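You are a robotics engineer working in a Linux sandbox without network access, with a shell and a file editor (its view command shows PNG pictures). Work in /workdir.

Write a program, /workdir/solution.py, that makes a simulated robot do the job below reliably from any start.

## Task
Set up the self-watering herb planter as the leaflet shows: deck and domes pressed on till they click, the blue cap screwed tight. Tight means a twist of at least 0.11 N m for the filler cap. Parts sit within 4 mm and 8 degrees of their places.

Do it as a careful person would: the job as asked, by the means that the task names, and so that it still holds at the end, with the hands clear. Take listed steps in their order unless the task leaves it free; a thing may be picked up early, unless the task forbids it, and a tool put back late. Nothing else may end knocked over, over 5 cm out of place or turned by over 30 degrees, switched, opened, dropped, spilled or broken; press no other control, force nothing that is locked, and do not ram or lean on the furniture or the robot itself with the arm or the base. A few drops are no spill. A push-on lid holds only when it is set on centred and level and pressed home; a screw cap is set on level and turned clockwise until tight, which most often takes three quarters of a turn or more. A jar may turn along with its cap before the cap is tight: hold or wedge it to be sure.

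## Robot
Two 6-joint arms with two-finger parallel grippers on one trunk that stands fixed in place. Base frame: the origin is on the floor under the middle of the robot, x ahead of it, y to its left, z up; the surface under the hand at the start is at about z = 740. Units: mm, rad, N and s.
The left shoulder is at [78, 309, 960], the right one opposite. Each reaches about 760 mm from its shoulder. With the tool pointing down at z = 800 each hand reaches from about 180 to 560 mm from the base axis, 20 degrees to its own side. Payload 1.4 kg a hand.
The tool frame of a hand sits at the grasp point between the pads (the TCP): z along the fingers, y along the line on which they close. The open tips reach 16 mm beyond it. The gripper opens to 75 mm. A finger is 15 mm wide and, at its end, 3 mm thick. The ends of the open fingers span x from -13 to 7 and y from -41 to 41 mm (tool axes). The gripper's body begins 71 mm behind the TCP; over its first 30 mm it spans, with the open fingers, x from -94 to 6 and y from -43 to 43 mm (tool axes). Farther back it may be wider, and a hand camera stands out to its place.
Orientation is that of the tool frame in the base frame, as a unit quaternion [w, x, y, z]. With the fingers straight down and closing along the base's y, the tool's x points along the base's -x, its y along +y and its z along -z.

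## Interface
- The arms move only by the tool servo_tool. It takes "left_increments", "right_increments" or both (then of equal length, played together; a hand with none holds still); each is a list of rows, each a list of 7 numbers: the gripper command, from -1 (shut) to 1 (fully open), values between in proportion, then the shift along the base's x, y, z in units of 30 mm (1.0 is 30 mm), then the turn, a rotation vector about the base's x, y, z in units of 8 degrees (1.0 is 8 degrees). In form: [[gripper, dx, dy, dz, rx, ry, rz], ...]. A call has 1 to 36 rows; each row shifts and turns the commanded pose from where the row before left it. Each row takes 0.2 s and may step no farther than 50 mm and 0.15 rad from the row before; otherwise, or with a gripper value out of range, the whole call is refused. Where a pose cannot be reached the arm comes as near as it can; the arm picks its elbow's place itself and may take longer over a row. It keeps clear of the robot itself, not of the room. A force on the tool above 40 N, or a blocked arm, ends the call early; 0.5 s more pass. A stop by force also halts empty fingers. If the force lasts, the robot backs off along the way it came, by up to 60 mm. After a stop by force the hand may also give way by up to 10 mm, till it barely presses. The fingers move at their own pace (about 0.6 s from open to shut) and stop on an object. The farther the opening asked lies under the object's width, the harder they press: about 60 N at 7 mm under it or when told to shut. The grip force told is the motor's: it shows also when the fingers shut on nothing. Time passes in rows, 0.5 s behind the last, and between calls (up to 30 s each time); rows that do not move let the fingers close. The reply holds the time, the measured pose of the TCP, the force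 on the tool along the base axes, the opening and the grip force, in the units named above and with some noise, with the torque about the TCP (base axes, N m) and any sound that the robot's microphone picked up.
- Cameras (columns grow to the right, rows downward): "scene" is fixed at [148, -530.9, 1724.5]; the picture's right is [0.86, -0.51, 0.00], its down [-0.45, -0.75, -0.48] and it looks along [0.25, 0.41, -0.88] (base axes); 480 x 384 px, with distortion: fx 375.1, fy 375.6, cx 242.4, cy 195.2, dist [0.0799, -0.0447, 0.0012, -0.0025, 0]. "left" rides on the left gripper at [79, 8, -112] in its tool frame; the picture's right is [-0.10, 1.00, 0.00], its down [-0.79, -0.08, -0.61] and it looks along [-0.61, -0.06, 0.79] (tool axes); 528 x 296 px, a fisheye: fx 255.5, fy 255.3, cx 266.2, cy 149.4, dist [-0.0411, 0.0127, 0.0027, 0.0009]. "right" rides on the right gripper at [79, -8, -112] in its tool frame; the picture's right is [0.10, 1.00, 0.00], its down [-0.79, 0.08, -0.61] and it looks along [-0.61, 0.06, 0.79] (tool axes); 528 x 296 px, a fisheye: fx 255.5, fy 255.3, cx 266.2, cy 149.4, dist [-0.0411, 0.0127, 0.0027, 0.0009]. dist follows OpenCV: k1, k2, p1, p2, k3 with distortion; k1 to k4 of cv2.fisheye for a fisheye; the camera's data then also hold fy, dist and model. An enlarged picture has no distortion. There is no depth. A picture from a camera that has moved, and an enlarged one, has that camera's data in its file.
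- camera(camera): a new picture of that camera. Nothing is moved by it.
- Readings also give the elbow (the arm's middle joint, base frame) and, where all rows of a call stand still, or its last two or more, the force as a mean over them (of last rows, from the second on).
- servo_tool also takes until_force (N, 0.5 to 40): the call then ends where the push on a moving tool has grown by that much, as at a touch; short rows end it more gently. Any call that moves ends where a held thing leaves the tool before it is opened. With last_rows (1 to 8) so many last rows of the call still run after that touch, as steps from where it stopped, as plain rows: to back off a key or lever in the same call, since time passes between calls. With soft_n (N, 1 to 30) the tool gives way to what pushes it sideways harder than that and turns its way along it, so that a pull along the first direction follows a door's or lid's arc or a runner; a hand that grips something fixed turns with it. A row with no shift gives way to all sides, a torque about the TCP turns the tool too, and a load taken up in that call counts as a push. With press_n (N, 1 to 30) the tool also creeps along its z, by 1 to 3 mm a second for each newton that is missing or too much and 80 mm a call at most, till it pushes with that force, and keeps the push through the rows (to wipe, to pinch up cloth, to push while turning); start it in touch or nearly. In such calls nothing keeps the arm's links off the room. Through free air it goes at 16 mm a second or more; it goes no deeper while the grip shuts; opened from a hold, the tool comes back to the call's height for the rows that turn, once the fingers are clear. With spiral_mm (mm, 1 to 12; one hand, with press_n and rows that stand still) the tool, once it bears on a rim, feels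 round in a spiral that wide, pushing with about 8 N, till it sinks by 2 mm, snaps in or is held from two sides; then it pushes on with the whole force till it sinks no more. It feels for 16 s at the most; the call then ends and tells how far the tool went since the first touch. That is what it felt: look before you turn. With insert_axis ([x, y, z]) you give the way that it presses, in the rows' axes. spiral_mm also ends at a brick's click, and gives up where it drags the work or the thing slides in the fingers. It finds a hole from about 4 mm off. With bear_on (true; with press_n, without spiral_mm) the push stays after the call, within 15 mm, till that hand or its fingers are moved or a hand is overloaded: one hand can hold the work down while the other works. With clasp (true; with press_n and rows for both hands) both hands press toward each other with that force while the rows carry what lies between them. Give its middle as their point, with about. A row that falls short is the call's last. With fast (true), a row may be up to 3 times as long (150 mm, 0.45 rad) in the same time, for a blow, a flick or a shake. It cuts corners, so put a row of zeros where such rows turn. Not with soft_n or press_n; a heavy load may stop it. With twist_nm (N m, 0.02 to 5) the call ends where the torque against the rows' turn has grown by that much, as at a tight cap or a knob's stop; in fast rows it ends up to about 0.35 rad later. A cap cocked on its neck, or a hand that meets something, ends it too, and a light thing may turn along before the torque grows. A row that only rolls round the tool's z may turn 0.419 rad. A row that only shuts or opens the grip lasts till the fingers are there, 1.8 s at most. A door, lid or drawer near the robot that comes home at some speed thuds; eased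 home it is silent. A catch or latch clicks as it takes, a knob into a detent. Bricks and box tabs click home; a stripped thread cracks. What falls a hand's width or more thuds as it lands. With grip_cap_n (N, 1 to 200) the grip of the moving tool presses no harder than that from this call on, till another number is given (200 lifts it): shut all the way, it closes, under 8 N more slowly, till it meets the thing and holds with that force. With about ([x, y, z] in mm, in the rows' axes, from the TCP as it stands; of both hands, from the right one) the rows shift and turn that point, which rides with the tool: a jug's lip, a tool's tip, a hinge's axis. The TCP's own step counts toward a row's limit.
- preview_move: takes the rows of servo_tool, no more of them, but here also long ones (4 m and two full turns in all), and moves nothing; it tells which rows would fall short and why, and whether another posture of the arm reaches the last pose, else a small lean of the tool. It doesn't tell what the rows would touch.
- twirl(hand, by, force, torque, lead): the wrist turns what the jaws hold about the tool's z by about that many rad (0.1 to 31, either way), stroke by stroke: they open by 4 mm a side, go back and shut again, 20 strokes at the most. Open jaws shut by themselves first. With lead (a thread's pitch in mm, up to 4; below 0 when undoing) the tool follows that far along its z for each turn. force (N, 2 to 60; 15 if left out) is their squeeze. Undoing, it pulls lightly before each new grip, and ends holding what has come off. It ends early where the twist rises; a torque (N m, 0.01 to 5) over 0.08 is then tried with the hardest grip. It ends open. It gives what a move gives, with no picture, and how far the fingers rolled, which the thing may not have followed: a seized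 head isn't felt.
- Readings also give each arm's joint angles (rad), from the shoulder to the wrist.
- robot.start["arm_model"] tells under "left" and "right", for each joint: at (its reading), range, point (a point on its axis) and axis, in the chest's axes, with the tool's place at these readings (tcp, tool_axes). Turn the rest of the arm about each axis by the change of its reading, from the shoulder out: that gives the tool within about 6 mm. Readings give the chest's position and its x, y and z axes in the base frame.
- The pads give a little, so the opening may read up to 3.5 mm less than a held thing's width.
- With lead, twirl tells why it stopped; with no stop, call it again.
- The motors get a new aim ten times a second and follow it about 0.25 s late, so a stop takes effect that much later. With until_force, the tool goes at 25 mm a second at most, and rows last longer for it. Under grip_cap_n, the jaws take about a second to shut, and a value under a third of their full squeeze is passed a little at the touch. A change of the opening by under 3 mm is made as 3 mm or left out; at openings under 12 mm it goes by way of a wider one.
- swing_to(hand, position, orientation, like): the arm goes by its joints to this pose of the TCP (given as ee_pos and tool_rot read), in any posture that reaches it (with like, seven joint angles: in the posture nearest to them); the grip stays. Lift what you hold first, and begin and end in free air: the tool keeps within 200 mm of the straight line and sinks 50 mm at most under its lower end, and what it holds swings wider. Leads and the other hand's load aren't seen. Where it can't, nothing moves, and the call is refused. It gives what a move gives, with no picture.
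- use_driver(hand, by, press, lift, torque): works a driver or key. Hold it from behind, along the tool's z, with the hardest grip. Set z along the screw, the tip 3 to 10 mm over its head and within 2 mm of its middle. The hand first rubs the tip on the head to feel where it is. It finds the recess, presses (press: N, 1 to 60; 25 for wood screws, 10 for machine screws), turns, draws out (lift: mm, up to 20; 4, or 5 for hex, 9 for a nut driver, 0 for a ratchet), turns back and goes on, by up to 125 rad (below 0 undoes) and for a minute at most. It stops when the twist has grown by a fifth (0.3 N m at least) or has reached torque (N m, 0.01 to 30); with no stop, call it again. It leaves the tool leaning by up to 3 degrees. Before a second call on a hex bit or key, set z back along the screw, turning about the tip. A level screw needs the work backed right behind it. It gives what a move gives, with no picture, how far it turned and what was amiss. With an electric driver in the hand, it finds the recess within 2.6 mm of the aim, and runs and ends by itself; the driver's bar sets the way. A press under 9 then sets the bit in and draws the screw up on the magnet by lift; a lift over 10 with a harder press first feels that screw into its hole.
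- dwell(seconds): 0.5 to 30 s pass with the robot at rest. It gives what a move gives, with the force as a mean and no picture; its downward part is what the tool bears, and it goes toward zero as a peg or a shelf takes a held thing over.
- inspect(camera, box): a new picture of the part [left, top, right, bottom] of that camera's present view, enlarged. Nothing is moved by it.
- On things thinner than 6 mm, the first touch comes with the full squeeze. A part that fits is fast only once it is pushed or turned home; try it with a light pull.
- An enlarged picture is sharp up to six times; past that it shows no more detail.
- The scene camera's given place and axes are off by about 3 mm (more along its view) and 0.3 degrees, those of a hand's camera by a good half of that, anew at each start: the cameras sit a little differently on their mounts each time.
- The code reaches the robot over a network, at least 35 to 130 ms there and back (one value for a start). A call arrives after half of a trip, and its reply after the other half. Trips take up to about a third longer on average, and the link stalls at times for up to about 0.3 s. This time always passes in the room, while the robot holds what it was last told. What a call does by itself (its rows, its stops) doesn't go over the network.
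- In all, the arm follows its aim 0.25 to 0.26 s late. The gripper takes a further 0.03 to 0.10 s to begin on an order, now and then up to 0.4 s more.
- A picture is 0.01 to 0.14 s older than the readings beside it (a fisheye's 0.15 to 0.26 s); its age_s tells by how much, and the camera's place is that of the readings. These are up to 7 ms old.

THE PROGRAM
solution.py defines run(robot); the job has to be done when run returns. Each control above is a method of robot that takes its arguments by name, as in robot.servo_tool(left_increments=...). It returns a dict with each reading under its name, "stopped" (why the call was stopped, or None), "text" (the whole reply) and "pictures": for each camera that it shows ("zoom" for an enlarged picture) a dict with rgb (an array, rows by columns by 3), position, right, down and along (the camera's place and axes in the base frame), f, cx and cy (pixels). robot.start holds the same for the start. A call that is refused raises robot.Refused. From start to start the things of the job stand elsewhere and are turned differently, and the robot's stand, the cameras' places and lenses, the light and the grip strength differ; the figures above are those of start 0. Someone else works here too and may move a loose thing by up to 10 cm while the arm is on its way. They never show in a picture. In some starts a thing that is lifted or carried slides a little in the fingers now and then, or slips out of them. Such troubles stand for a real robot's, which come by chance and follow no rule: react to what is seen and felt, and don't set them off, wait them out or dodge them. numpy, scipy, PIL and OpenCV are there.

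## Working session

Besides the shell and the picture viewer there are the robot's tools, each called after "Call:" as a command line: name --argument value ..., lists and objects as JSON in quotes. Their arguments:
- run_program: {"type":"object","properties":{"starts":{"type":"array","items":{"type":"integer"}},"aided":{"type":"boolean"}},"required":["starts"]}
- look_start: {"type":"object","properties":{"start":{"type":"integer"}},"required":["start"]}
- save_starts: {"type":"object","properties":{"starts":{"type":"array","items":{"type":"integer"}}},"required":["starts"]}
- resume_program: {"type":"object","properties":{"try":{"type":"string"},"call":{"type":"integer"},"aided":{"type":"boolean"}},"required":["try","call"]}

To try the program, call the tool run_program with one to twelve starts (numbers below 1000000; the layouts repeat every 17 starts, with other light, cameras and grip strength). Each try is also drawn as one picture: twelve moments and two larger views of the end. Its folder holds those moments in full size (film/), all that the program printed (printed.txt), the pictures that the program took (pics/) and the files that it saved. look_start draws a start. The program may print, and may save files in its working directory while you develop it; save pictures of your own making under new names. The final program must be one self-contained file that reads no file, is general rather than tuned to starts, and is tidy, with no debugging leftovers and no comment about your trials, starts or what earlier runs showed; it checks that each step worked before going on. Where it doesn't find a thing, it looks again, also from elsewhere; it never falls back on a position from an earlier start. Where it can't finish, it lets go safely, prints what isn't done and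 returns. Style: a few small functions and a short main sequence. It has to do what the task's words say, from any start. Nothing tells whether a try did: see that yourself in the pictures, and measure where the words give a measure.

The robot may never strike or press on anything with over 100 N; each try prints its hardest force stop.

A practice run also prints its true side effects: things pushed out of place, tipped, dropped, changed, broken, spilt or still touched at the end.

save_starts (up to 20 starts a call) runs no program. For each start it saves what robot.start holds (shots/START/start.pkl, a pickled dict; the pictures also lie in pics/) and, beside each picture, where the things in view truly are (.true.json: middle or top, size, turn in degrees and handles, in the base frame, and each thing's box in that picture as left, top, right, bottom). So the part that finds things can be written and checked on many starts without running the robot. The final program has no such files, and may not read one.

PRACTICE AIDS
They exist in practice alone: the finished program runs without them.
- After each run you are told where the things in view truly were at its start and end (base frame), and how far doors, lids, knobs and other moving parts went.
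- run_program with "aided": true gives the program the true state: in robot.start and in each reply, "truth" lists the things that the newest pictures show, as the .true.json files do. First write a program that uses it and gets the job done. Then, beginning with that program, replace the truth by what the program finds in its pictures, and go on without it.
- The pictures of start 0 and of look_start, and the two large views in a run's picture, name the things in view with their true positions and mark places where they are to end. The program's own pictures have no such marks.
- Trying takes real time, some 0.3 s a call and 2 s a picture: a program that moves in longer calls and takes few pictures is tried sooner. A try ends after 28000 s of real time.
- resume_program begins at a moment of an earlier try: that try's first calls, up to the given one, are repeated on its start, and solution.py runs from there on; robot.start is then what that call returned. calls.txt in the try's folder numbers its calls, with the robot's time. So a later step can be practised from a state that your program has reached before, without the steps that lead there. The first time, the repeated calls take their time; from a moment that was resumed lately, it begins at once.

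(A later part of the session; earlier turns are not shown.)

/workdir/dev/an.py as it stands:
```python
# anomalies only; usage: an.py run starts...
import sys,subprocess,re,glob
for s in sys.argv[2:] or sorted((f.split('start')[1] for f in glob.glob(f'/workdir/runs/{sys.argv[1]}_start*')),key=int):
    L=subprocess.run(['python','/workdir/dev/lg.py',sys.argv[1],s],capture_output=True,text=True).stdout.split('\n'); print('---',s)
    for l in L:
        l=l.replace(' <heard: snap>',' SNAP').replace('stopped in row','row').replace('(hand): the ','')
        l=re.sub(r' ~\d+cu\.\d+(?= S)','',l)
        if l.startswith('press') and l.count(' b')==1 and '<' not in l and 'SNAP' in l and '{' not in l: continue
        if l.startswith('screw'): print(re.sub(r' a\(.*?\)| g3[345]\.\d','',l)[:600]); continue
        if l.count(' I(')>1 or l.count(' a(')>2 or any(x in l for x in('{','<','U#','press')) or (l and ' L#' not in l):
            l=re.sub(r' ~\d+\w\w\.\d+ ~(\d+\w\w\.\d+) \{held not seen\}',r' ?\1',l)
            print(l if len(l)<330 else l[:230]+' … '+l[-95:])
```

Call:
run_program --starts '[63,64,65,66,67,68,71,72,74,77,78,79]'

```text
start 63: the program ran to its end; ended at 1528 s after 864 calls; force stops 0; side effects: none; picture: runs/018_start63/film.png
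truly, at the start (base frame, mm): planter trough middle [506.0, 76.0, 772.0], turned -90.0 degrees; clay wick middle [570.0, -361.0, 760.0], turned -135.0 degrees; plant cup middle [365.0, 571.0, 761.0], turned 90.0 degrees; peat pellet middle [558.0, 365.0, 763.0], turned 87.0 degrees; basil marker middle [631.0, -219.0, 770.0], turned -84.0 degrees; clay wick middle [297.0, -251.0, 760.0], turned -26.0 degrees; plant cup middle [636.0, 294.0, 761.0], turned -16.0 degrees; peat pellet middle [448.0, 328.0, 763.0], turned -41.0 degrees; thyme marker middle [617.0, -80.0, 770.0], turned -84.0 degrees; clay wick middle [292.0, -306.0, 760.0], turned -138.0 degrees; plant cup middle [373.0, 287.0, 761.0], turned -22.0 degrees; peat pellet middle [564.0, 304.0, 763.0], turned 32.0 degrees; mint marker middle [624.0, -150.0, 770.0], turned -84.0 degrees; level float middle [438.0, -185.0, 781.0], turned -127.0 degrees; planter deck middle [351.0, 36.0, 757.0], turned -90.0 degrees; seed dome middle [363.0, 388.0, 762.0], turned -156.0 degrees
truly, at the end (base frame, mm): planter trough middle [505.0, 76.0, 772.0], turned -91.0 degrees; plant cup middle [513.0, 36.0, 804.0], turned 20.0 degrees; peat pellet middle [513.0, 36.0, 810.0], turned 49.0 degrees; basil marker middle [463.0, 176.0, 832.0], turned -91.0 degrees; plant cup middle [515.0, 175.0, 804.0], turned -26.0 degrees; peat pellet middle [514.0, 105.0, 810.0], turned -89.0 degrees; thyme marker middle [461.0, 106.0, 832.0], turned -91.0 degrees; plant cup middle [514.0, 105.0, 804.0], turned -60.0 degrees; peat pellet middle [516.0, 175.0, 810.0], turned -2.0 degrees; mint marker middle [460.0, 36.0, 832.0], turned -91.0 degrees; level float middle [476.0, -34.0, 787.0], turned -116.0 degrees; planter deck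 middle [505.0, 76.0, 815.0], turned -91.0 degrees; seed dome middle [515.0, 175.0, 836.0], turned 163.0 degrees; seed dome middle [513.0, 36.0, 836.0], turned -76.0 degrees; seed dome middle [514.0, 105.0, 836.0], turned -162.0 degrees; filler cap middle [525.0, -34.0, 819.0], turned -17.0 degrees

start 64: the program ran to its end; ended at 1357 s after 752 calls; force stops 0; side effects: none; picture: runs/018_start64/film.png
truly, at the start (base frame, mm): planter trough middle [515.0, 38.0, 772.0], turned -91.0 degrees; clay wick middle [691.0, -222.0, 760.0], turned 113.0 degrees; plant cup middle [438.0, 362.0, 761.0], turned -73.0 degrees; peat pellet middle [419.0, 453.0, 763.0], turned 77.0 degrees; basil marker middle [541.0, -319.0, 770.0], turned -107.0 degrees; clay wick middle [427.0, -180.0, 760.0], turned 121.0 degrees; plant cup middle [363.0, 344.0, 761.0], turned 2.0 degrees; peat pellet middle [711.0, 423.0, 763.0], turned 100.0 degrees; thyme marker middle [582.0, -185.0, 770.0], turned -107.0 degrees; clay wick middle [464.0, -135.0, 760.0], turned 129.0 degrees; plant cup middle [338.0, 521.0, 761.0], turned 17.0 degrees; peat pellet middle [573.0, 237.0, 763.0], turned 82.0 degrees; mint marker middle [562.0, -252.0, 770.0], turned -107.0 degrees; level float middle [480.0, -195.0, 781.0], turned -56.0 degrees; planter deck middle [355.0, 64.0, 757.0], turned -99.0 degrees; seed dome middle [520.0, 392.0, 762.0], turned -77.0 degrees
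truly, at the end (base frame, mm): planter trough middle [514.0, 38.0, 772.0], turned -91.0 degrees; plant cup middle [524.0, 137.0, 804.0], turned -104.0 degrees; peat pellet middle [522.0, 67.0, 810.0], turned 36.0 degrees; basil marker middle [472.0, 139.0, 832.0], turned -91.0 degrees; plant cup middle [523.0, 67.0, 804.0], turned -30.0 degrees; peat pellet middle [522.0, -2.0, 810.0], turned 42.0 degrees; thyme marker middle [471.0, 69.0, 832.0], turned -91.0 degrees; plant cup middle [522.0, -2.0, 804.0], turned -70.0 degrees; peat pellet middle [524.0, 137.0, 810.0], turned 22.0 degrees; mint marker middle [469.0, -1.0, 832.0], turned -91.0 degrees; level float middle [484.0, -71.0, 787.0], turned -37.0 degrees; planter deck middle [514.0, 38.0, 815.0], turned -91.0 degrees; seed dome middle [523.0, 67.0, 836.0], turned -138.0 degrees; seed dome middle [524.0, 137.0, 836.0], turned -77.0 degrees; seed dome middle [522.0, -2.0, 836.0], turned -98.0 degrees; filler cap middle [534.0, -73.0, 819.0], turned -93.0 degrees

start 65: the program ran to its end; ended at 1607 s after 827 calls; force stops 0; side effects: none; picture: runs/018_start65/film.png
truly, at the start (base frame, mm): planter trough middle [549.0, -69.0, 772.0], turned -81.0 degrees; clay wick middle [548.0, -249.0, 760.0], turned -10.0 degrees; plant cup middle [309.0, 202.0, 761.0], turned 121.0 degrees; peat pellet middle [423.0, 211.0, 763.0], turned -163.0 degrees; basil marker middle [522.0, -450.0, 770.0], turned -87.0 degrees; clay wick middle [429.0, -371.0, 760.0], turned 124.0 degrees; plant cup middle [387.0, 454.0, 761.0], turned -93.0 degrees; peat pellet middle [633.0, 298.0, 763.0], turned -164.0 degrees; thyme marker middle [514.0, -310.0, 770.0], turned -87.0 degrees; clay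 wick middle [280.0, -131.0, 760.0], turned 124.0 degrees; plant cup middle [516.0, 353.0, 761.0], turned 11.0 degrees; peat pellet middle [363.0, 305.0, 763.0], turned 48.0 degrees; mint marker middle [518.0, -380.0, 770.0], turned -87.0 degrees; level float middle [458.0, -320.0, 781.0], turned -110.0 degrees; planter deck middle [373.0, -43.0, 757.0], turned -93.0 degrees; seed dome middle [496.0, 254.0, 762.0], turned 173.0 degrees
truly, at the end (base frame, mm): planter trough middle [547.0, -69.0, 772.0], turned -82.0 degrees; plant cup middle [541.0, 30.0, 804.0], turned 131.0 degrees; peat pellet middle [551.0, -39.0, 810.0], turned 173.0 degrees; basil marker middle [489.0, 23.0, 832.0], turned -82.0 degrees; plant cup middle [562.0, -108.0, 804.0], turned -149.0 degrees; peat pellet middle [541.0, 30.0, 810.0], turned 174.0 degrees; thyme marker middle [499.0, -46.0, 832.0], turned -81.0 degrees; plant cup middle [551.0, -39.0, 804.0], turned -32.0 degrees; peat pellet middle [561.0, -108.0, 810.0], turned -40.0 degrees; mint marker middle [509.0, -116.0, 832.0], turned -82.0 degrees; level float middle [536.0, -182.0, 787.0], turned -91.0 degrees; planter deck middle [547.0, -69.0, 815.0], turned -82.0 degrees; seed dome middle [562.0, -108.0, 836.0], turned 81.0 degrees; seed dome middle [551.0, -39.0, 836.0], turned -98.0 degrees; seed dome middle [541.0, 30.0, 836.0], turned 141.0 degrees; filler cap middle [585.0, -175.0, 819.0], turned 46.0 degrees

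start 66: the program ran to its end; ended at 1260 s after 703 calls; force stops 0; side effects: none; picture: runs/018_start66/film.png
truly, at the start (base frame, mm): planter trough middle [510.0, -74.0, 772.0], turned -90.0 degrees; clay wick middle [407.0, -419.0, 760.0], turned 17.0 degrees; plant cup middle [418.0, 221.0, 761.0], turned 172.0 degrees; peat pellet middle [572.0, 311.0, 763.0], turned -93.0 degrees; basil marker middle [573.0, -419.0, 770.0], turned -73.0 degrees; clay wick middle [656.0, -403.0, 760.0], turned 175.0 degrees; plant cup middle [590.0, 133.0, 761.0], turned -41.0 degrees; peat pellet middle [615.0, -41.0, 763.0], turned -178.0 degrees; thyme marker middle [533.0, -285.0, 770.0], turned -73.0 degrees; clay wick middle [482.0, -378.0, 760.0], turned -176.0 degrees; plant cup middle [340.0, 386.0, 761.0], turned 140.0 degrees; peat pellet middle [478.0, 146.0, 763.0], turned 159.0 degrees; mint marker middle [553.0, -352.0, 770.0], turned -73.0 degrees; level float middle [438.0, -287.0, 781.0], turned -106.0 degrees; planter deck middle [342.0, 6.0, 757.0], turned -93.0 degrees; seed dome middle [417.0, 337.0, 762.0], turned -87.0 degrees
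truly, at the end (base frame, mm): planter trough middle [510.0, -74.0, 772.0], turned -89.0 degrees; plant cup middle [518.0, -44.0, 804.0], turned 141.0 degrees; peat pellet middle [562.0, 281.0, 756.0], turned -19.0 degrees; basil marker middle [465.0, 26.0, 832.0], turned -90.0 degrees; plant cup middle [517.0, 25.0, 804.0], turned -52.0 degrees; peat pellet middle [615.0, -41.0, 763.0], turned -178.0 degrees; thyme marker middle [465.0, -45.0, 832.0], turned -90.0 degrees; plant cup middle [519.0, -114.0, 804.0], turned 51.0 degrees; peat pellet middle [478.0, 146.0, 763.0], turned 159.0 degrees; mint marker middle [466.0, -115.0, 832.0], turned -90.0 degrees; level float middle [483.0, -184.0, 787.0], turned -96.0 degrees; planter deck middle [510.0, -74.0, 815.0], turned -89.0 degrees; seed dome middle [518.0, -44.0, 836.0], turned -137.0 degrees; seed dome middle [519.0, -114.0, 836.0], turned 107.0 degrees; seed dome middle [517.0, 25.0, 836.0], turned -117.0 degrees; filler cap middle [533.0, -184.0, 819.0], turned -129.0 degrees
TROUBLE set_pellets there is no way to bring the pellet to its place

start 67: the program ran to its end; ended at 479 s after 283 calls; force stops 0; side effects: none; picture: runs/018_start67/film.png
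truly, at the start (base frame, mm): planter trough middle [540.0, -21.0, 772.0], turned -90.0 degrees; clay wick middle [572.0, -196.0, 760.0], turned -21.0 degrees; plant cup middle [502.0, 244.0, 761.0], turned -104.0 degrees; peat pellet middle [574.0, 203.0, 763.0], turned 111.0 degrees; basil marker middle [528.0, -398.0, 770.0], turned -94.0 degrees; clay wick middle [423.0, -398.0, 760.0], turned -120.0 degrees; plant cup middle [330.0, 519.0, 761.0], turned 3.0 degrees; peat pellet middle [303.0, 231.0, 763.0], turned -68.0 degrees; thyme marker middle [538.0, -258.0, 770.0], turned -94.0 degrees; clay wick middle [627.0, -310.0, 760.0], turned 4.0 degrees; plant cup middle [308.0, 439.0, 761.0], turned 43.0 degrees; peat pellet middle [759.0, 356.0, 763.0], turned 8.0 degrees; mint marker middle [533.0, -328.0, 770.0], turned -94.0 degrees; level float middle [462.0, -264.0, 781.0], turned -73.0 degrees; planter deck middle [361.0, -15.0, 757.0], turned -91.0 degrees; seed dome middle [418.0, 374.0, 762.0], turned -108.0 degrees
truly, at the end (base frame, mm): planter trough middle [540.0, -21.0, 772.0], turned -90.0 degrees; clay wick middle [548.0, 79.0, 766.0], turned -51.0 degrees; basil marker middle [528.0, -398.0, 770.0], turned -94.0 degrees; clay wick middle [549.0, -61.0, 766.0], turned -72.0 degrees; plant cup middle [330.0, 519.0, 761.0], turned 3.0 degrees; peat pellet middle [303.0, 231.0, 763.0], turned -68.0 degrees; thyme marker middle [538.0, -258.0, 770.0], turned -94.0 degrees; clay wick middle [548.0, 9.0, 766.0], turned 37.0 degrees; plant cup middle [308.0, 439.0, 761.0], turned 43.0 degrees; peat pellet middle [759.0, 356.0, 763.0], turned 8.0 degrees; mint marker middle [533.0, -328.0, 770.0], turned -94.0 degrees; level float middle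 [513.0, -132.0, 787.0], turned -54.0 degrees; planter deck middle [360.0, -16.0, 757.0], turned -103.0 degrees; seed dome middle [418.0, 374.0, 762.0], turned -108.0 degrees; seed dome middle [425.0, 187.0, 762.0], turned -161.0 degrees; seed dome middle [581.0, 475.0, 762.0], turned -164.0 degrees
TROUBLE set_deck the deck would not go to its place
Not done: deck, cups, pellets, domes, markers, cap (the deck would not go to its place).

start 68: the program ran to its end; ended at 1938 s after 1109 calls; force stops 0; side effects: none; picture: runs/018_start68/film.png
truly, at the start (base frame, mm): planter trough middle [543.0, 39.0, 772.0], turned -106.0 degrees; clay wick middle [308.0, -324.0, 760.0], turned 63.0 degrees; plant cup middle [409.0, 415.0, 761.0], turned 84.0 degrees; peat pellet middle [530.0, 359.0, 763.0], turned 117.0 degrees; basil marker middle [543.0, -365.0, 770.0], turned -90.0 degrees; clay wick middle [472.0, -254.0, 760.0], turned -119.0 degrees; plant cup middle [357.0, 317.0, 761.0], turned -156.0 degrees; peat pellet middle [639.0, 270.0, 763.0], turned -61.0 degrees; thyme marker middle [544.0, -225.0, 770.0], turned -90.0 degrees; clay wick middle [662.0, -257.0, 760.0], turned -66.0 degrees; plant cup middle [477.0, 551.0, 761.0], turned 159.0 degrees; peat pellet middle [549.0, 273.0, 763.0], turned -149.0 degrees; mint marker middle [543.0, -295.0, 770.0], turned -90.0 degrees; level float middle [593.0, -240.0, 781.0], turned -116.0 degrees; planter deck middle [348.0, 63.0, 757.0], turned -92.0 degrees; seed dome middle [394.0, 535.0, 762.0], turned 18.0 degrees
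truly, at the end (base frame, mm): planter trough middle [543.0, 39.0, 772.0], turned -106.0 degrees; plant cup middle [560.0, 66.0, 804.0], turned 26.0 degrees; peat pellet middle [541.0, -1.0, 810.0], turned -8.0 degrees; basil marker middle [530.0, 147.0, 832.0], turned -106.0 degrees; plant cup middle [579.0, 133.0, 804.0], turned -176.0 degrees; peat pellet middle [559.0, 66.0, 810.0], turned -115.0 degrees; thyme marker middle [509.0, 80.0, 832.0], turned -106.0 degrees; plant cup middle [540.0, -1.0, 804.0], turned 62.0 degrees; peat pellet middle [579.0, 133.0, 810.0], turned -180.0 degrees; mint marker middle [490.0, 12.0, 832.0], turned -106.0 degrees; level float middle [486.0, -60.0, 787.0], turned -103.0 degrees; planter deck middle [543.0, 39.0, 815.0], turned -106.0 degrees; seed dome middle [540.0, -1.0, 836.0], turned -56.0 degrees; seed dome middle [579.0, 133.0, 836.0], turned 56.0 degrees; seed dome middle [560.0, 66.0, 836.0], turned 60.0 degrees; filler cap middle [685.0, -302.0, 748.0], turned -179.0 degrees
TROUBLE set_cap late

start 71: the program ran to its end; ended at 1565 s after 853 calls; force stops 0; side effects: none; picture: runs/018_start71/film.png
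truly, at the start (base frame, mm): planter trough middle [521.0, 26.0, 772.0], turned 86.0 degrees; clay wick middle [422.0, -161.0, 760.0], turned -103.0 degrees; plant cup middle [657.0, 268.0, 761.0], turned -19.0 degrees; peat pellet middle [348.0, 468.0, 763.0], turned -45.0 degrees; basil marker middle [574.0, -352.0, 770.0], turned -82.0 degrees; clay wick middle [511.0, -152.0, 760.0], turned -88.0 degrees; plant cup middle [417.0, 258.0, 761.0], turned -152.0 degrees; peat pellet middle [732.0, 499.0, 763.0], turned -38.0 degrees; thyme marker middle [555.0, -213.0, 770.0], turned -82.0 degrees; clay wick middle [269.0, -199.0, 760.0], turned 131.0 degrees; plant cup middle [626.0, 385.0, 761.0], turned 91.0 degrees; peat pellet middle [281.0, 333.0, 763.0], turned 122.0 degrees; mint marker middle [564.0, -282.0, 770.0], turned -82.0 degrees; level float middle [431.0, -234.0, 781.0], turned -100.0 degrees; planter deck middle [362.0, 52.0, 757.0], turned -89.0 degrees; seed dome middle [528.0, 291.0, 762.0], turned -165.0 degrees
truly, at the end (base frame, mm): planter trough middle [520.0, 27.0, 772.0], turned 86.0 degrees; plant cup middle [511.0, -3.0, 804.0], turned -44.0 degrees; peat pellet middle [506.0, -74.0, 810.0], turned -135.0 degrees; basil marker middle [557.0, -76.0, 832.0], turned -94.0 degrees; plant cup middle [506.0, -73.0, 804.0], turned 158.0 degrees; peat pellet middle [511.0, -4.0, 810.0], turned -89.0 degrees; thyme marker middle [562.0, -6.0, 832.0], turned -94.0 degrees; plant cup middle [514.0, 67.0, 804.0], turned 47.0 degrees; peat pellet middle [514.0, 67.0, 810.0], turned 21.0 degrees; mint marker middle [566.0, 63.0, 832.0], turned -94.0 degrees; level float middle [555.0, 134.0, 787.0], turned -38.0 degrees; planter deck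 middle [520.0, 27.0, 815.0], turned 86.0 degrees; seed dome middle [514.0, 67.0, 836.0], turned 170.0 degrees; seed dome middle [506.0, -73.0, 836.0], turned -168.0 degrees; seed dome middle [511.0, -3.0, 836.0], turned 78.0 degrees; filler cap middle [505.0, 138.0, 819.0], turned 149.0 degrees

start 72: the program ran to its end; ended at 1861 s after 993 calls; force stops 0; side effects: none; picture: runs/018_start72/film.png
truly, at the start (base frame, mm): planter trough middle [520.0, 35.0, 772.0], turned 85.0 degrees; clay wick middle [233.0, -174.0, 760.0], turned 105.0 degrees; plant cup middle [259.0, 268.0, 761.0], turned -159.0 degrees; peat pellet middle [284.0, 514.0, 763.0], turned -24.0 degrees; basil marker middle [502.0, -310.0, 770.0], turned -92.0 degrees; clay wick middle [538.0, -371.0, 760.0], turned -28.0 degrees; plant cup middle [384.0, 332.0, 761.0], turned -36.0 degrees; peat pellet middle [606.0, 362.0, 763.0], turned -62.0 degrees; thyme marker middle [506.0, -170.0, 770.0], turned -92.0 degrees; clay wick middle [364.0, -134.0, 760.0], turned -118.0 degrees; plant cup middle [269.0, 410.0, 761.0], turned -159.0 degrees; peat pellet middle [690.0, 430.0, 763.0], turned -151.0 degrees; mint marker middle [504.0, -240.0, 770.0], turned -92.0 degrees; level float middle [397.0, -193.0, 781.0], turned -59.0 degrees; planter deck middle [285.0, 42.0, 757.0], turned -90.0 degrees; seed dome middle [527.0, 282.0, 762.0], turned 13.0 degrees
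truly, at the end (base frame, mm): planter trough middle [520.0, 36.0, 772.0], turned 85.0 degrees; plant cup middle [510.0, 6.0, 804.0], turned -123.0 degrees; peat pellet middle [516.0, 76.0, 810.0], turned -103.0 degrees; basil marker middle [556.0, -67.0, 832.0], turned -95.0 degrees; plant cup middle [504.0, -64.0, 804.0], turned -94.0 degrees; peat pellet middle [504.0, -64.0, 810.0], turned -117.0 degrees; thyme marker middle [562.0, 3.0, 832.0], turned -94.0 degrees; plant cup middle [516.0, 76.0, 804.0], turned 118.0 degrees; peat pellet middle [510.0, 6.0, 810.0], turned 164.0 degrees; mint marker middle [568.0, 72.0, 832.0], turned -95.0 degrees; level float middle [557.0, 143.0, 787.0], turned -13.0 degrees; planter deck middle [520.0, 36.0, 815.0], turned 85.0 degrees; seed dome middle [504.0, -64.0, 836.0], turned -22.0 degrees; seed dome middle [510.0, 6.0, 836.0], turned -39.0 degrees; seed dome middle [516.0, 76.0, 836.0], turned 102.0 degrees; filler cap middle [508.0, 147.0, 819.0], turned -26.0 degrees

start 74: the program ran to its end; ended at 1593 s after 883 calls; force stops 0; side effects: none; picture: runs/018_start74/film.png
truly, at the start (base frame, mm): planter trough middle [554.0, 61.0, 772.0], turned -93.0 degrees; clay wick middle [417.0, -242.0, 760.0], turned -153.0 degrees; plant cup middle [594.0, 564.0, 761.0], turned 9.0 degrees; peat pellet middle [474.0, 321.0, 763.0], turned 101.0 degrees; basil marker middle [570.0, -311.0, 770.0], turned -71.0 degrees; clay wick middle [309.0, -181.0, 760.0], turned -140.0 degrees; plant cup middle [315.0, 279.0, 761.0], turned 175.0 degrees; peat pellet middle [509.0, 260.0, 763.0], turned -67.0 degrees; thyme marker middle [525.0, -179.0, 770.0], turned -71.0 degrees; clay wick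 middle [575.0, -396.0, 760.0], turned -156.0 degrees; plant cup middle [381.0, 472.0, 761.0], turned -160.0 degrees; peat pellet middle [406.0, 263.0, 763.0], turned -11.0 degrees; mint marker middle [547.0, -245.0, 770.0], turned -71.0 degrees; level float middle [433.0, -150.0, 781.0], turned -113.0 degrees; planter deck middle [352.0, 47.0, 757.0], turned -90.0 degrees; seed dome middle [610.0, 288.0, 762.0], turned 171.0 degrees
truly, at the end (base frame, mm): planter trough middle [551.0, 60.0, 772.0], turned -94.0 degrees; plant cup middle [557.0, 20.0, 804.0], turned -53.0 degrees; peat pellet middle [561.0, 90.0, 810.0], turned 77.0 degrees; basil marker middle [514.0, 163.0, 832.0], turned -94.0 degrees; plant cup middle [566.0, 159.0, 804.0], turned -167.0 degrees; peat pellet middle [566.0, 159.0, 810.0], turned -30.0 degrees; thyme marker middle [510.0, 94.0, 832.0], turned -94.0 degrees; plant cup middle [561.0, 89.0, 804.0], turned 144.0 degrees; peat pellet middle [557.0, 19.0, 810.0], turned -77.0 degrees; mint marker middle [504.0, 24.0, 832.0], turned -94.0 degrees; level float middle [516.0, -47.0, 787.0], turned -107.0 degrees; planter deck middle [551.0, 60.0, 815.0], turned -94.0 degrees; seed dome middle [566.0, 159.0, 836.0], turned 157.0 degrees; seed dome middle [557.0, 20.0, 836.0], turned 50.0 degrees; seed dome middle [561.0, 89.0, 836.0], turned -112.0 degrees; filler cap middle [565.0, -51.0, 819.0], turned -169.0 degrees

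start 77: the program ran to its end; ended at 1423 s after 757 calls; force stops 0; side effects: none; picture: runs/018_start77/film.png
truly, at the start (base frame, mm): planter trough middle [524.0, -48.0, 772.0], turned -90.0 degrees; clay wick middle [300.0, -345.0, 760.0], turned 75.0 degrees; plant cup middle [409.0, 297.0, 761.0], turned 127.0 degrees; peat pellet middle [656.0, 376.0, 763.0], turned 75.0 degrees; basil marker middle [524.0, -463.0, 770.0], turned -97.0 degrees; clay wick middle [536.0, -253.0, 760.0], turned -73.0 degrees; plant cup middle [741.0, 155.0, 761.0], turned 103.0 degrees; peat pellet middle [639.0, 111.0, 763.0], turned 31.0 degrees; thyme marker middle [541.0, -324.0, 770.0], turned -97.0 degrees; clay wick middle [380.0, -417.0, 760.0], turned -42.0 degrees; plant cup middle [567.0, 181.0, 761.0], turned 21.0 degrees; peat pellet middle [495.0, 150.0, 763.0], turned 116.0 degrees; mint marker middle [532.0, -393.0, 770.0], turned -97.0 degrees; level float middle [418.0, -195.0, 781.0], turned -74.0 degrees; planter deck middle [353.0, 1.0, 757.0], turned -76.0 degrees; seed dome middle [728.0, 238.0, 762.0], turned 117.0 degrees
truly, at the end (base frame, mm): planter trough middle [519.0, -51.0, 772.0], turned -94.0 degrees; plant cup middle [525.0, -91.0, 804.0], turned 83.0 degrees; peat pellet middle [534.0, 47.0, 810.0], turned 32.0 degrees; basil marker middle [481.0, 52.0, 832.0], turned -95.0 degrees; plant cup middle [530.0, -22.0, 804.0], turned 105.0 degrees; peat pellet middle [530.0, -22.0, 810.0], turned 8.0 degrees; thyme marker middle [477.0, -19.0, 832.0], turned -94.0 degrees; plant cup middle [534.0, 48.0, 804.0], turned -2.0 degrees; peat pellet middle [525.0, -92.0, 810.0], turned 110.0 degrees; mint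 marker middle [473.0, -88.0, 832.0], turned -94.0 degrees; level float middle [484.0, -159.0, 787.0], turned -80.0 degrees; planter deck middle [519.0, -51.0, 815.0], turned -94.0 degrees; seed dome middle [530.0, -22.0, 836.0], turned 80.0 degrees; seed dome middle [534.0, 48.0, 836.0], turned -114.0 degrees; seed dome middle [525.0, -91.0, 836.0], turned -78.0 degrees; filler cap middle [534.0, -162.0, 819.0], turned -6.0 degrees

start 78: the program ran to its end; ended at 1361 s after 772 calls; force stops 0; side effects: none; picture: runs/018_start78/film.png
truly, at the start (base frame, mm): planter trough middle [524.0, 52.0, 772.0], turned -90.0 degrees; clay wick middle [424.0, -253.0, 760.0], turned -9.0 degrees; plant cup middle [484.0, 286.0, 761.0], turned -81.0 degrees; peat pellet middle [627.0, 10.0, 763.0], turned 174.0 degrees; basil marker middle [524.0, -299.0, 770.0], turned -90.0 degrees; clay wick middle [590.0, -200.0, 760.0], turned 38.0 degrees; plant cup middle [365.0, 305.0, 761.0], turned -74.0 degrees; peat pellet middle [623.0, 105.0, 763.0], turned 72.0 degrees; thyme marker middle [523.0, -159.0, 770.0], turned -90.0 degrees; clay wick middle [572.0, -328.0, 760.0], turned -149.0 degrees; plant cup middle [554.0, 488.0, 761.0], turned -86.0 degrees; peat pellet middle [352.0, 388.0, 763.0], turned -14.0 degrees; mint marker middle [523.0, -229.0, 770.0], turned -90.0 degrees; level float middle [440.0, -187.0, 781.0], turned -93.0 degrees; planter deck middle [370.0, 72.0, 757.0], turned 86.0 degrees; seed dome middle [629.0, 297.0, 762.0], turned 171.0 degrees
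truly, at the end (base frame, mm): planter trough middle [524.0, 52.0, 772.0], turned -90.0 degrees; plant cup middle [532.0, 151.0, 804.0], turned -92.0 degrees; peat pellet middle [532.0, 12.0, 810.0], turned 133.0 degrees; basil marker middle [480.0, 152.0, 832.0], turned -91.0 degrees; plant cup middle [532.0, 81.0, 804.0], turned -85.0 degrees; peat pellet middle [532.0, 151.0, 810.0], turned 50.0 degrees; thyme marker middle [480.0, 82.0, 832.0], turned -91.0 degrees; plant cup middle [532.0, 12.0, 804.0], turned -136.0 degrees; peat pellet middle [532.0, 81.0, 810.0], turned -44.0 degrees; mint marker middle [479.0, 12.0, 832.0], turned -90.0 degrees; level float middle [495.0, -58.0, 787.0], turned -75.0 degrees; planter deck middle [524.0, 52.0, 815.0], turned -90.0 degrees; seed dome middle [532.0, 151.0, 836.0], turned 160.0 degrees; seed dome middle [532.0, 81.0, 836.0], turned -82.0 degrees; seed dome middle [532.0, 12.0, 836.0], turned -62.0 degrees; filler cap middle [545.0, -58.0, 819.0], turned -165.0 degrees

start 79: the program ran to its end; ended at 1355 s after 730 calls; force stops 0; side effects: none; picture: runs/018_start79/film.png
truly, at the start (base frame, mm): planter trough middle [515.0, 41.0, 772.0], turned -94.0 degrees; clay wick middle [440.0, -362.0, 760.0], turned -179.0 degrees; plant cup middle [738.0, 410.0, 761.0], turned 62.0 degrees; peat pellet middle [318.0, 373.0, 763.0], turned -133.0 degrees; basil marker middle [624.0, -306.0, 770.0], turned -91.0 degrees; clay wick middle [282.0, -136.0, 760.0], turned 171.0 degrees; plant cup middle [562.0, 270.0, 761.0], turned 87.0 degrees; peat pellet middle [347.0, 313.0, 763.0], turned -26.0 degrees; thyme marker middle [626.0, -166.0, 770.0], turned -91.0 degrees; plant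 cup middle [552.0, 542.0, 761.0], turned 172.0 degrees; peat pellet middle [429.0, 255.0, 763.0], turned 70.0 degrees; mint marker middle [625.0, -236.0, 770.0], turned -91.0 degrees; level float middle [536.0, -198.0, 781.0], turned -96.0 degrees; planter deck middle [349.0, 66.0, 757.0], turned -93.0 degrees; seed dome middle [451.0, 359.0, 762.0], turned -169.0 degrees; seed dome middle [360.0, 469.0, 762.0], turned 133.0 degrees
truly, at the end (base frame, mm): planter trough middle [517.0, 40.0, 772.0], turned -93.0 degrees; plant cup middle [527.0, 69.0, 804.0], turned 27.0 degrees; peat pellet middle [527.0, 69.0, 810.0], turned 139.0 degrees; basil marker middle [478.0, 142.0, 832.0], turned -93.0 degrees; plant cup middle [530.0, 140.0, 804.0], turned 64.0 degrees; peat pellet middle [521.0, 0.0, 810.0], turned -47.0 degrees; thyme marker middle [475.0, 73.0, 832.0], turned -94.0 degrees; plant cup middle [522.0, -1.0, 804.0], turned 110.0 degrees; peat pellet middle [531.0, 139.0, 810.0], turned 59.0 degrees; mint marker middle [470.0, 4.0, 832.0], turned -94.0 degrees; level float middle [481.0, -67.0, 787.0], turned -78.0 degrees; planter deck middle [517.0, 40.0, 815.0], turned -93.0 degrees; seed dome middle [530.0, 140.0, 836.0], turned 167.0 degrees; seed dome middle [522.0, -1.0, 836.0], turned 69.0 degrees; seed dome middle [527.0, 69.0, 836.0], turned -33.0 degrees; filler cap middle [532.0, -71.0, 819.0], turned 90.0 degrees
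```

```bash
cd /workdir && python dev/an.py 018 63 64 65 66 67 68 | cut -c1-400
```

```text
--- 63
float@444,-180,740 R20 w6 >480,-24,746 c1.2 a(2,-2,-2) g4.9 h#31(-2,0,-3,0,-1,0) O(2,-2,29,1) I(2,-1,15,1) D(0,-1,-3,1) L#35(1,0,-1,0) {stock behind dome 0.5 57.6}
dome@544,480,740 L28 w48 >515,45,814 c1.86 a(5,3,0) a(6,-2,1) a(2,0,-2) g47.1 h#142(-1,0,-1,0,0,0) O(-3,6,28,0) N(-1,0,16,0) I(2,2,12,1) R(1,-1,1,0) D(1,-1,-1,0) S(0,0,1,1) L#150(0,1,2,1)
mint@628,-144,748 R35 w36 >463,45,809 c1.68 a(2,-5,1) a(0,1,0) g35.1 h#190(-3,0,4,1,0,1) O(1,1,20,1) I(2,1,10,1) R(5,2,8,1) D(4,1,-3,1) S(6,1,-2,0) O(1,0,17,0) I(-4,-2,2,2) D(-5,-2,-3,2) S(-5,0,-2,3) O(2,-4,18,0) I(2,2,11,1) R(2,2 … ,-1,12,1) R(1,1,7,1) D(-1,2,5,1) S(1,2,6,1) O(1,-2,16,1) I(-1,2,12,2) R(2,12,12,2) S(0,14,12,2)
mint@464,51,838 R47 w36 >462,46,810 c2.81 h#212(0,0,0,0,0,0) O(2,3,22,0) I(1,1,10,1) D(1,1,4,1) S(1,1,6,1) O(1,-1,22,0) I(-2,-1,12,1) R(-7,5,4,1) D(-8,5,-2,1) S(-8,4,-1,2) O(-1,1,19,1) I(1,0,7,2) D(1,0,4,2) S(2,0,5,2) L#226(1,1,1,0)
cap@348,-352,740 R28 w35 >530,-26,817 c2.21 a(9,1,0) a(6,0,-1) a(5,-1,1) g33.5 h#244(-3,0,2,-1,-1,0) O(1,-2,9,0) I(1,-1,-1,1) S(1,0,0,0) L#250(2,0,-1,0)
screw@531,-28,817 R35 79/0.12/6.1 79/0.11/7.4 79/0.1/6.6 79/0.12/6.0 79/0.12/5.6 79/0.12/5.4 79/0.15/3.8 79/0.13/3.4 79/0.21/2.9 78/0.24/2.2 79/0.04/1.5 79/0.26/1.3 79/0.16/1.6 79/0.21/1.7
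--- 64
cup@360,348,740 L20 w40 >520,70,782 c1.68 a(0,1,0) g38.4 h#73(0,0,0,0,0,0) O(3,3,34,0) I(1,0,24,1) D(0,0,20,1) O(-1,-2,30,0) I(0,0,20,1) D(-1,0,-1,1) L#79(1,0,0,0)
cap@360,-368,740 R28 w35 >532,-67,816 c2.21 a(7,-1,-2) a(7,1,-1) a(4,0,-1) g34.3 h#200(-2,1,0,0,-1,0) O(4,-3,13,1) I(1,0,-1,1) S(1,0,0,0) L#206(2,0,-1,0)
screw@532,-69,818 R28 80/0.07/7.0 80/0.07/6.4 79/0.07/5.0 80/0.08/5.6 79/0.08/4.8 79/0.11/3.9 80/0.06/3.3 80/0.05/2.8 79/0.21/2.5 79/0.22/1.8 78/0.24/2.1 79/0.08/1.6 78/0.24/1.5
--- 65
cup@396,452,740 L47 w40 >562,-118,784 c2.7 a(6,1,0) a(4,2,-1) g38.8 h#69(-1,1,0,1,0,-1) O(1,6,30,1) I(2,-1,26,2) R(0,1,24,0) D(12,0,24,3) ~72cu.42 ~72cu.39 ~72cu.42 ~72cu.42 O(-12,2,31,16) I(-1,2,20,14) D(-1,2,14,14) O(4,4,34,2) I … 38 ~76cu.32 O(-8,3,33,8) I(1,-1,25,5) R(2,-1,24,1) ~78cu.40 O(0,4,33,6) I(1,3,25,6) R(2,3,25,1)
cup@274,-118,760 L47 w40 >560,-113,784 c2.64 a(-2,0,0) g39.0 h#86(2,1,-3,1,0,-1) O(2,4,34,0) I(0,0,23,1) D(12,-1,23,2) ~89cu.37 ~89cu.38 ~89cu.37 ~89cu.37 O(-12,-4,32,19) I(-1,0,21,17) D(-2,0,15,17) O(0,-1,35,3) I(1,-1,21,3) D(0,-1,0,3) L#94(1,0,1,1)
pellet@428,204,740 L41 w32 >551,-44,799 c2.41 a(9,1,0) a(4,5,1) a(6,-2,0) g30.8 h#101(-3,2,1,0,-2,0) O(0,0,33,1) I(0,1,17,1) D(-2,1,-5,1) L#105(1,0,-2,0)
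screw@586,-184,819 R41 59/0.1/6.2 60/0.03/6.5 g27.0 <row 1 held thing the tool>
screw@586,-187,817 R41 60/0.06/5.3 59/0.1/5.6 60/0.06/5.2 60/0.05/4.7 60/0.06/4.2 59/0.11/3.6 60/0.02/3.3 59/0.09/2.6 60/0.02/2.3 59/0.13/1.8 58/0.25/1.2 58/0.39/0.8 58/0.38/0.7 59/0.11/1.6 59/0.08/1.5 58/0.36/1.0
--- 66
float@424,-292,740 R10 w6 >470,-188,747 c1.04 a(1,2,-3) a(1,1,2) g4.9 h#33(-2,0,0,0,-1,0) O(2,-2,27,1) I(2,1,14,1) D(1,1,-6,0) L#37(0,1,-2,0) {stock behind pellet 0.6 2.1}
pellet@604,-40,740 R28 w32 >504,-45,800 c3.73 ~82pe.00 a(6,0,5) ~83pe.00 a(2,1,3) ~84pe.00 a(-4,1,-8)
pellet@606,-43,741 R35 w32 >504,-45,800 c3.34 ~85pe.00 {find pellet [605.7 -42.8 740.8]} ~86pe.00 ~87pe.00 ~88pe.38 ~90pe.44 {found pellet [605.8 -37.6 738. ] 1.01}
pellet@606,-38,738 R28 w32 >504,-45,800 c3.67 ~92pe.33 {find pellet [605.8 -37.6 738. ]} ~93pe.07 {found pellet [568.3 358.6 754. ] 91.5} {TROUBLE set_pellets there is no way to bring the pellet to i}
dome@580,388,740 L28 w48 >504,23,813 c2.21 a(-1,0,-1) g47.3 {way -1.7} h#113(1,1,0,0,0,0) O(-3,2,27,1) N(0,1,15,0) I(-1,0,1,1) D(0,0,-2,1) S(1,-1,1,1) L#121(0,0,1,0)
dome@436,448,740 L0 w48 >284,116,740 c2.38 a(2,2,2) g47.1 <row 11 held thing the too> {DROPPED [285.6 114.9 786.2]} {find dome [284. 116. 740.]} ~126do.00 {found dome [429.7 301.  740. ] 1.19}
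dome@284,116,740 R20 w48 >506,-116,815 c1.72 a(-1,2,-1) g47.6 ~136do.36 h#137(5,0,10,1,0,0)
cap@604,-212,740 R20 w35 >519,-185,818 c2.71 ~183ca.52 ~184ca.57 {find cap [ 604. -212.  740.]} ~185ca.56 {found cap [ 604.3 -212.3  741.1] 0.99}
cap@604,-212,741 R20 w35 >519,-185,818 c2.66 ~187ca.52 ~189ca.00 a(0,1,-1) g33.8 {way -15.9} h#191(1,0,-1,0,1,0) O(3,-3,13,2) I(2,1,0,0) S(1,0,0,0) L#197(2,1,0,1)
screw@520,-187,818 R20 80/0.1/6.3 80/0.05/5.1 80/0.09/3.8 80/0.06/3.6 80/0.05/2.8 80/0.13/2.1 80/-0.03/1.9 80/0.04/0.7 79/0.14/-0.2 79/0.25/-0.8 79/0.27/-0.8 79/0.24/-1.0 <row 6 torque grew by the > 8/inf/-0.8
--- 67
wick@592,-208,740 R35 w10 >571,66,746 c3.3 a(1,3,2) g9.2 h#4(-1,1,2,0,0,0) O(-1,-2,14,0) I(5,-2,9,1) D(9,-2,7,2) O(3,1,21,1) I(2,-1,12,0) R(4,2,9,1) D(1,2,-3,1) L#10(0,0,0,0)
wick@644,-328,740 R35 w10 >571,-4,748 c1.93 a(3,-5,-3) a(5,-3,0) a(0,2,1) g8.9 h#17(0,0,1,0,0,0) O(-1,-1,21,1) I(2,0,10,1) R(2,2,3,0) D(1,3,-2,0) L#21(0,1,0,0)
deck@381,-24,740 L28 w20.8 >562,-34,799 c1.91 a(-8,6,18) a(-6,9,18) a(-4,11,19)
deck@380,-27,740 L28 w20.8 >562,-34,799 c2.21 <hand out of reach, approached as far as the arm > a(4,2,32) a(-11,13,18) <hand out of reach, approached as far as the arm > a(-5,10,23)
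deck@378,-27,740 L28 w20.8 >562,-34,799 c2.51 <hand out of reach, approached as far as the arm > a(-1,-2,36) a(-10,11,18) a(-10,13,18)
deck@380,-26,740 R20 w20.8 >406,-24,740 c2.93 {REACH}
deck@380,-26,740 L28 w20.8 >562,-34,799 c2.55 <hand out of reach, approached as far as the arm > a(1,0,33) <hand out of reach, approached as far as the arm > a(2,0,33) <hand out of reach, approached as far as the arm > a(2,-1,33)
deck@379,-26,740 L0 w20.8 >381,-24,740 c2.67 a(1,0,-3) a(0,-1,-4) a(0,-1,-4) g20.8 h#65(1,1,-3,0,0,0) D(1,-2,0,0) L#66(1,-3,0,0)
deck@381,-24,740 R28 w20.8 >562,-34,799 c2.08 {REACH}
deck@381,-24,740 R10 w8 >381,-24,740 c2.83 {REACH}
deck@381,-24,740 R10 w20.8 >406,-24,740 c3.37 {REACH}
deck@381,-24,740 R28 w20.8 >562,-34,799 c4.58 {REACH}
deck@381,-24,740 L20 w8 >381,-24,740 c3.79 a(1,0,0) g7.8 h#76(1,1,0,0,0,0) D(2,-1,0,0) L#77(2,-3,0,0) {TROUBLE set_deck the deck would not go to its place}
--- 68
pellet@536,356,740 L35 w32 >542,-5,800 c2.19 a(4,2,1) g30.4 h#112(0,0,1,1,-1,0) O(5,5,36,1) I(9,-1,27,2) R(7,2,27,1) O(4,1,31,1) I(4,0,24,1) R(8,0,27,2) O(3,1,34,0) I(12,0,27,1) R(11,0,27,1) O(3,0,30,0) I(9,-2,27,2) R(8,-2,26,1) O(5,2,38,1) I(8,2,28,0) R(7,2,27,1)
pellet@388,116,740 L35 w32 >541,-5,800 c2.22 a(9,0,0) a(7,0,0) a(6,-1,1) g30.4 h#131(-1,0,2,0,-1,0) O(8,1,38,1) I(12,2,27,1) R(9,1,27,1) O(6,4,37,1) I(6,2,28,1) R(8,2,27,1) O(4,0,34,1) I(9,2,27,0) R(10,2,27,1) O(5,0,34,1) I(12,-1,28,1) R(8,1,28,1) O(4,4,36,1) I(12,5,30,0) R(6,3,28,1)
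dome@520,436,740 L28 w48 >581,129,816 c1.66 a(6,0,2) a(8,3,2) a(4,-1,2) g47.2 h#159(-2,0,2,0,0,0) O(6,7,28,1) N(4,-1,22,1) I(13,2,18,2) R(5,0,12,0) S(6,4,11,0) O(1,-2,16,3) I(4,0,7,4) D(3,0,0,4) S(2,0,3,5) L#171(1,0,1,0)
dome@676,456,740 L41 w48 >563,65,815 c2.26 a(10,3,2) a(7,-2,5) a(7,2,2) g47.6 h#179(0,0,4,1,-1,0) O(4,0,28,0) N(2,-2,22,0) I(10,-5,18,1) R(3,0,8,0) D(4,-1,2,0) ~184do.50 ~184do.59 S(0,0,3,10) L#187(0,0,1,0)
dome@396,532,740 L35 w48 >541,-6,816 c1.99 a(7,1,3) a(5,0,3) a(3,0,2) g46.9 h#195(0,0,2,0,-1,0) O(5,2,27,1) N(3,-2,17,0) I(10,-2,19,0) R(5,2,14,0) S(7,1,17,0) O(5,1,20,0) I(11,-1,19,2) R(9,0,19,1) S(10,1,19,1) O(2,0,20,1) I(16,-3, … 17,1) I(4,-2,11,2) R(6,-3,11,1) S(7,-1,13,1) O(0,-2,16,1) I(5,2,12,3) R(11,0,18,2) S(13,2,19,2)
dome@388,116,740 L41 w48 >542,-5,818 c2.12 a(14,1,-1) a(11,-1,0) a(9,4,-2)
basil@490,10,810 L28 w36 >530,145,810 c1.38 a(13,0,1) a(11,-1,2) a(9,3,1)
basil@489,9,812 L28 w36 >529,146,810 c1.46 a(10,0,3) a(10,-2,3) a(2,2,1) g35.0 h#261(2,-2,5,3,-2,-1) O(5,-4,24,0) I(0,0,8,3) D(-1,0,0,4) S(0,0,2,4) L#267(1,1,2,3)
mint@544,-300,748 R35 w36 >490,9,809 c1.71 a(3,-1,1) g35.0 h#283(-4,1,6,0,-1,0)
mint@478,14,864 R34 w36 >492,9,810 c1.46 h#285(0,0,0,0,0,0) O(5,2,23,2) I(2,3,11,1) R(0,1,11,1) S(4,2,11,0) O(0,-2,20,1) I(0,0,8,2) D(-2,-1,-4,2) S(-4,2,-2,2) L#295(-10,2,1,1)
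mint@481,14,811 L35 w36 >490,10,810 c1.62 a(10,-2,2) a(7,1,2) a(9,2,4)
mint@479,13,810 L20 w36 >491,11,811 c1.54 a(10,1,3) a(7,6,4) a(9,-1,4)
mint@480,12,812 L35 w36 >491,8,811 c1.72 a(8,1,2) a(8,1,3) a(8,0,2)
mint@478,13,812 L35 w36 >490,12,811 c2.64 a(10,0,1) a(11,2,3) a(7,1,2) g35.0 h#317(-2,0,5,1,-4,0) O(8,-3,26,2) I(0,-1,13,0) R(3,-3,13,1) S(4,-4,14,1) O(5,-5,23,2) I(1,-2,11,2) R(1,-3,10,1) ~325pl.39 S(6,-4,17,1) O(8,1,26,1) I(6,-2 … 24,1) I(2,-4,13,1) R(5,-5,13,1) S(7,-5,16,1) O(8,-2,26,2) I(3,0,12,2) R(4,-1,13,1) S(4,-2,14,1)
mint@495,4,845 L29 w36 >492,7,815 c2.63 h#339(0,0,0,0,0,0) O(8,1,28,2) I(1,-1,9,2) D(0,-1,2,2) S(6,-1,1,2) O(2,-3,24,8) I(2,-3,10,11) D(6,-4,7,10) S(7,-4,9,10) O(3,0,26,0) I(2,0,10,1) R(6,-3,9,1) D(7,-2,7,1) S(8,-2,9,1) O(2,-5,25,1) I(-3,-2,8,1) D(-5,-1,-4,2) S(-4,-1,-2,2) L#357(-10,1,2,1)
mint@482,13,813 L35 w36 >492,9,811 c1.8 a(10,2,1) a(7,-1,2) a(8,1,2) g35.0 ~363mi.51 h#364(-6,0,10,-1,-2,-1)
mint@483,10,811 L52 w36 >491,9,810 c2.66 a(7,-1,1) a(6,0,-1) a(8,2,1)
mint@481,11,812 L35 w36 >490,11,811 c2.08 a(6,3,0) a(3,2,1) g35.0 h#383(-1,0,4,1,0,-1) O(6,-2,25,1) I(0,-2,12,1) R(0,-1,5,0) D(-1,-1,-1,1) S(0,1,1,1) L#389(1,0,1,0) {TROUBLE set_cap late}
```

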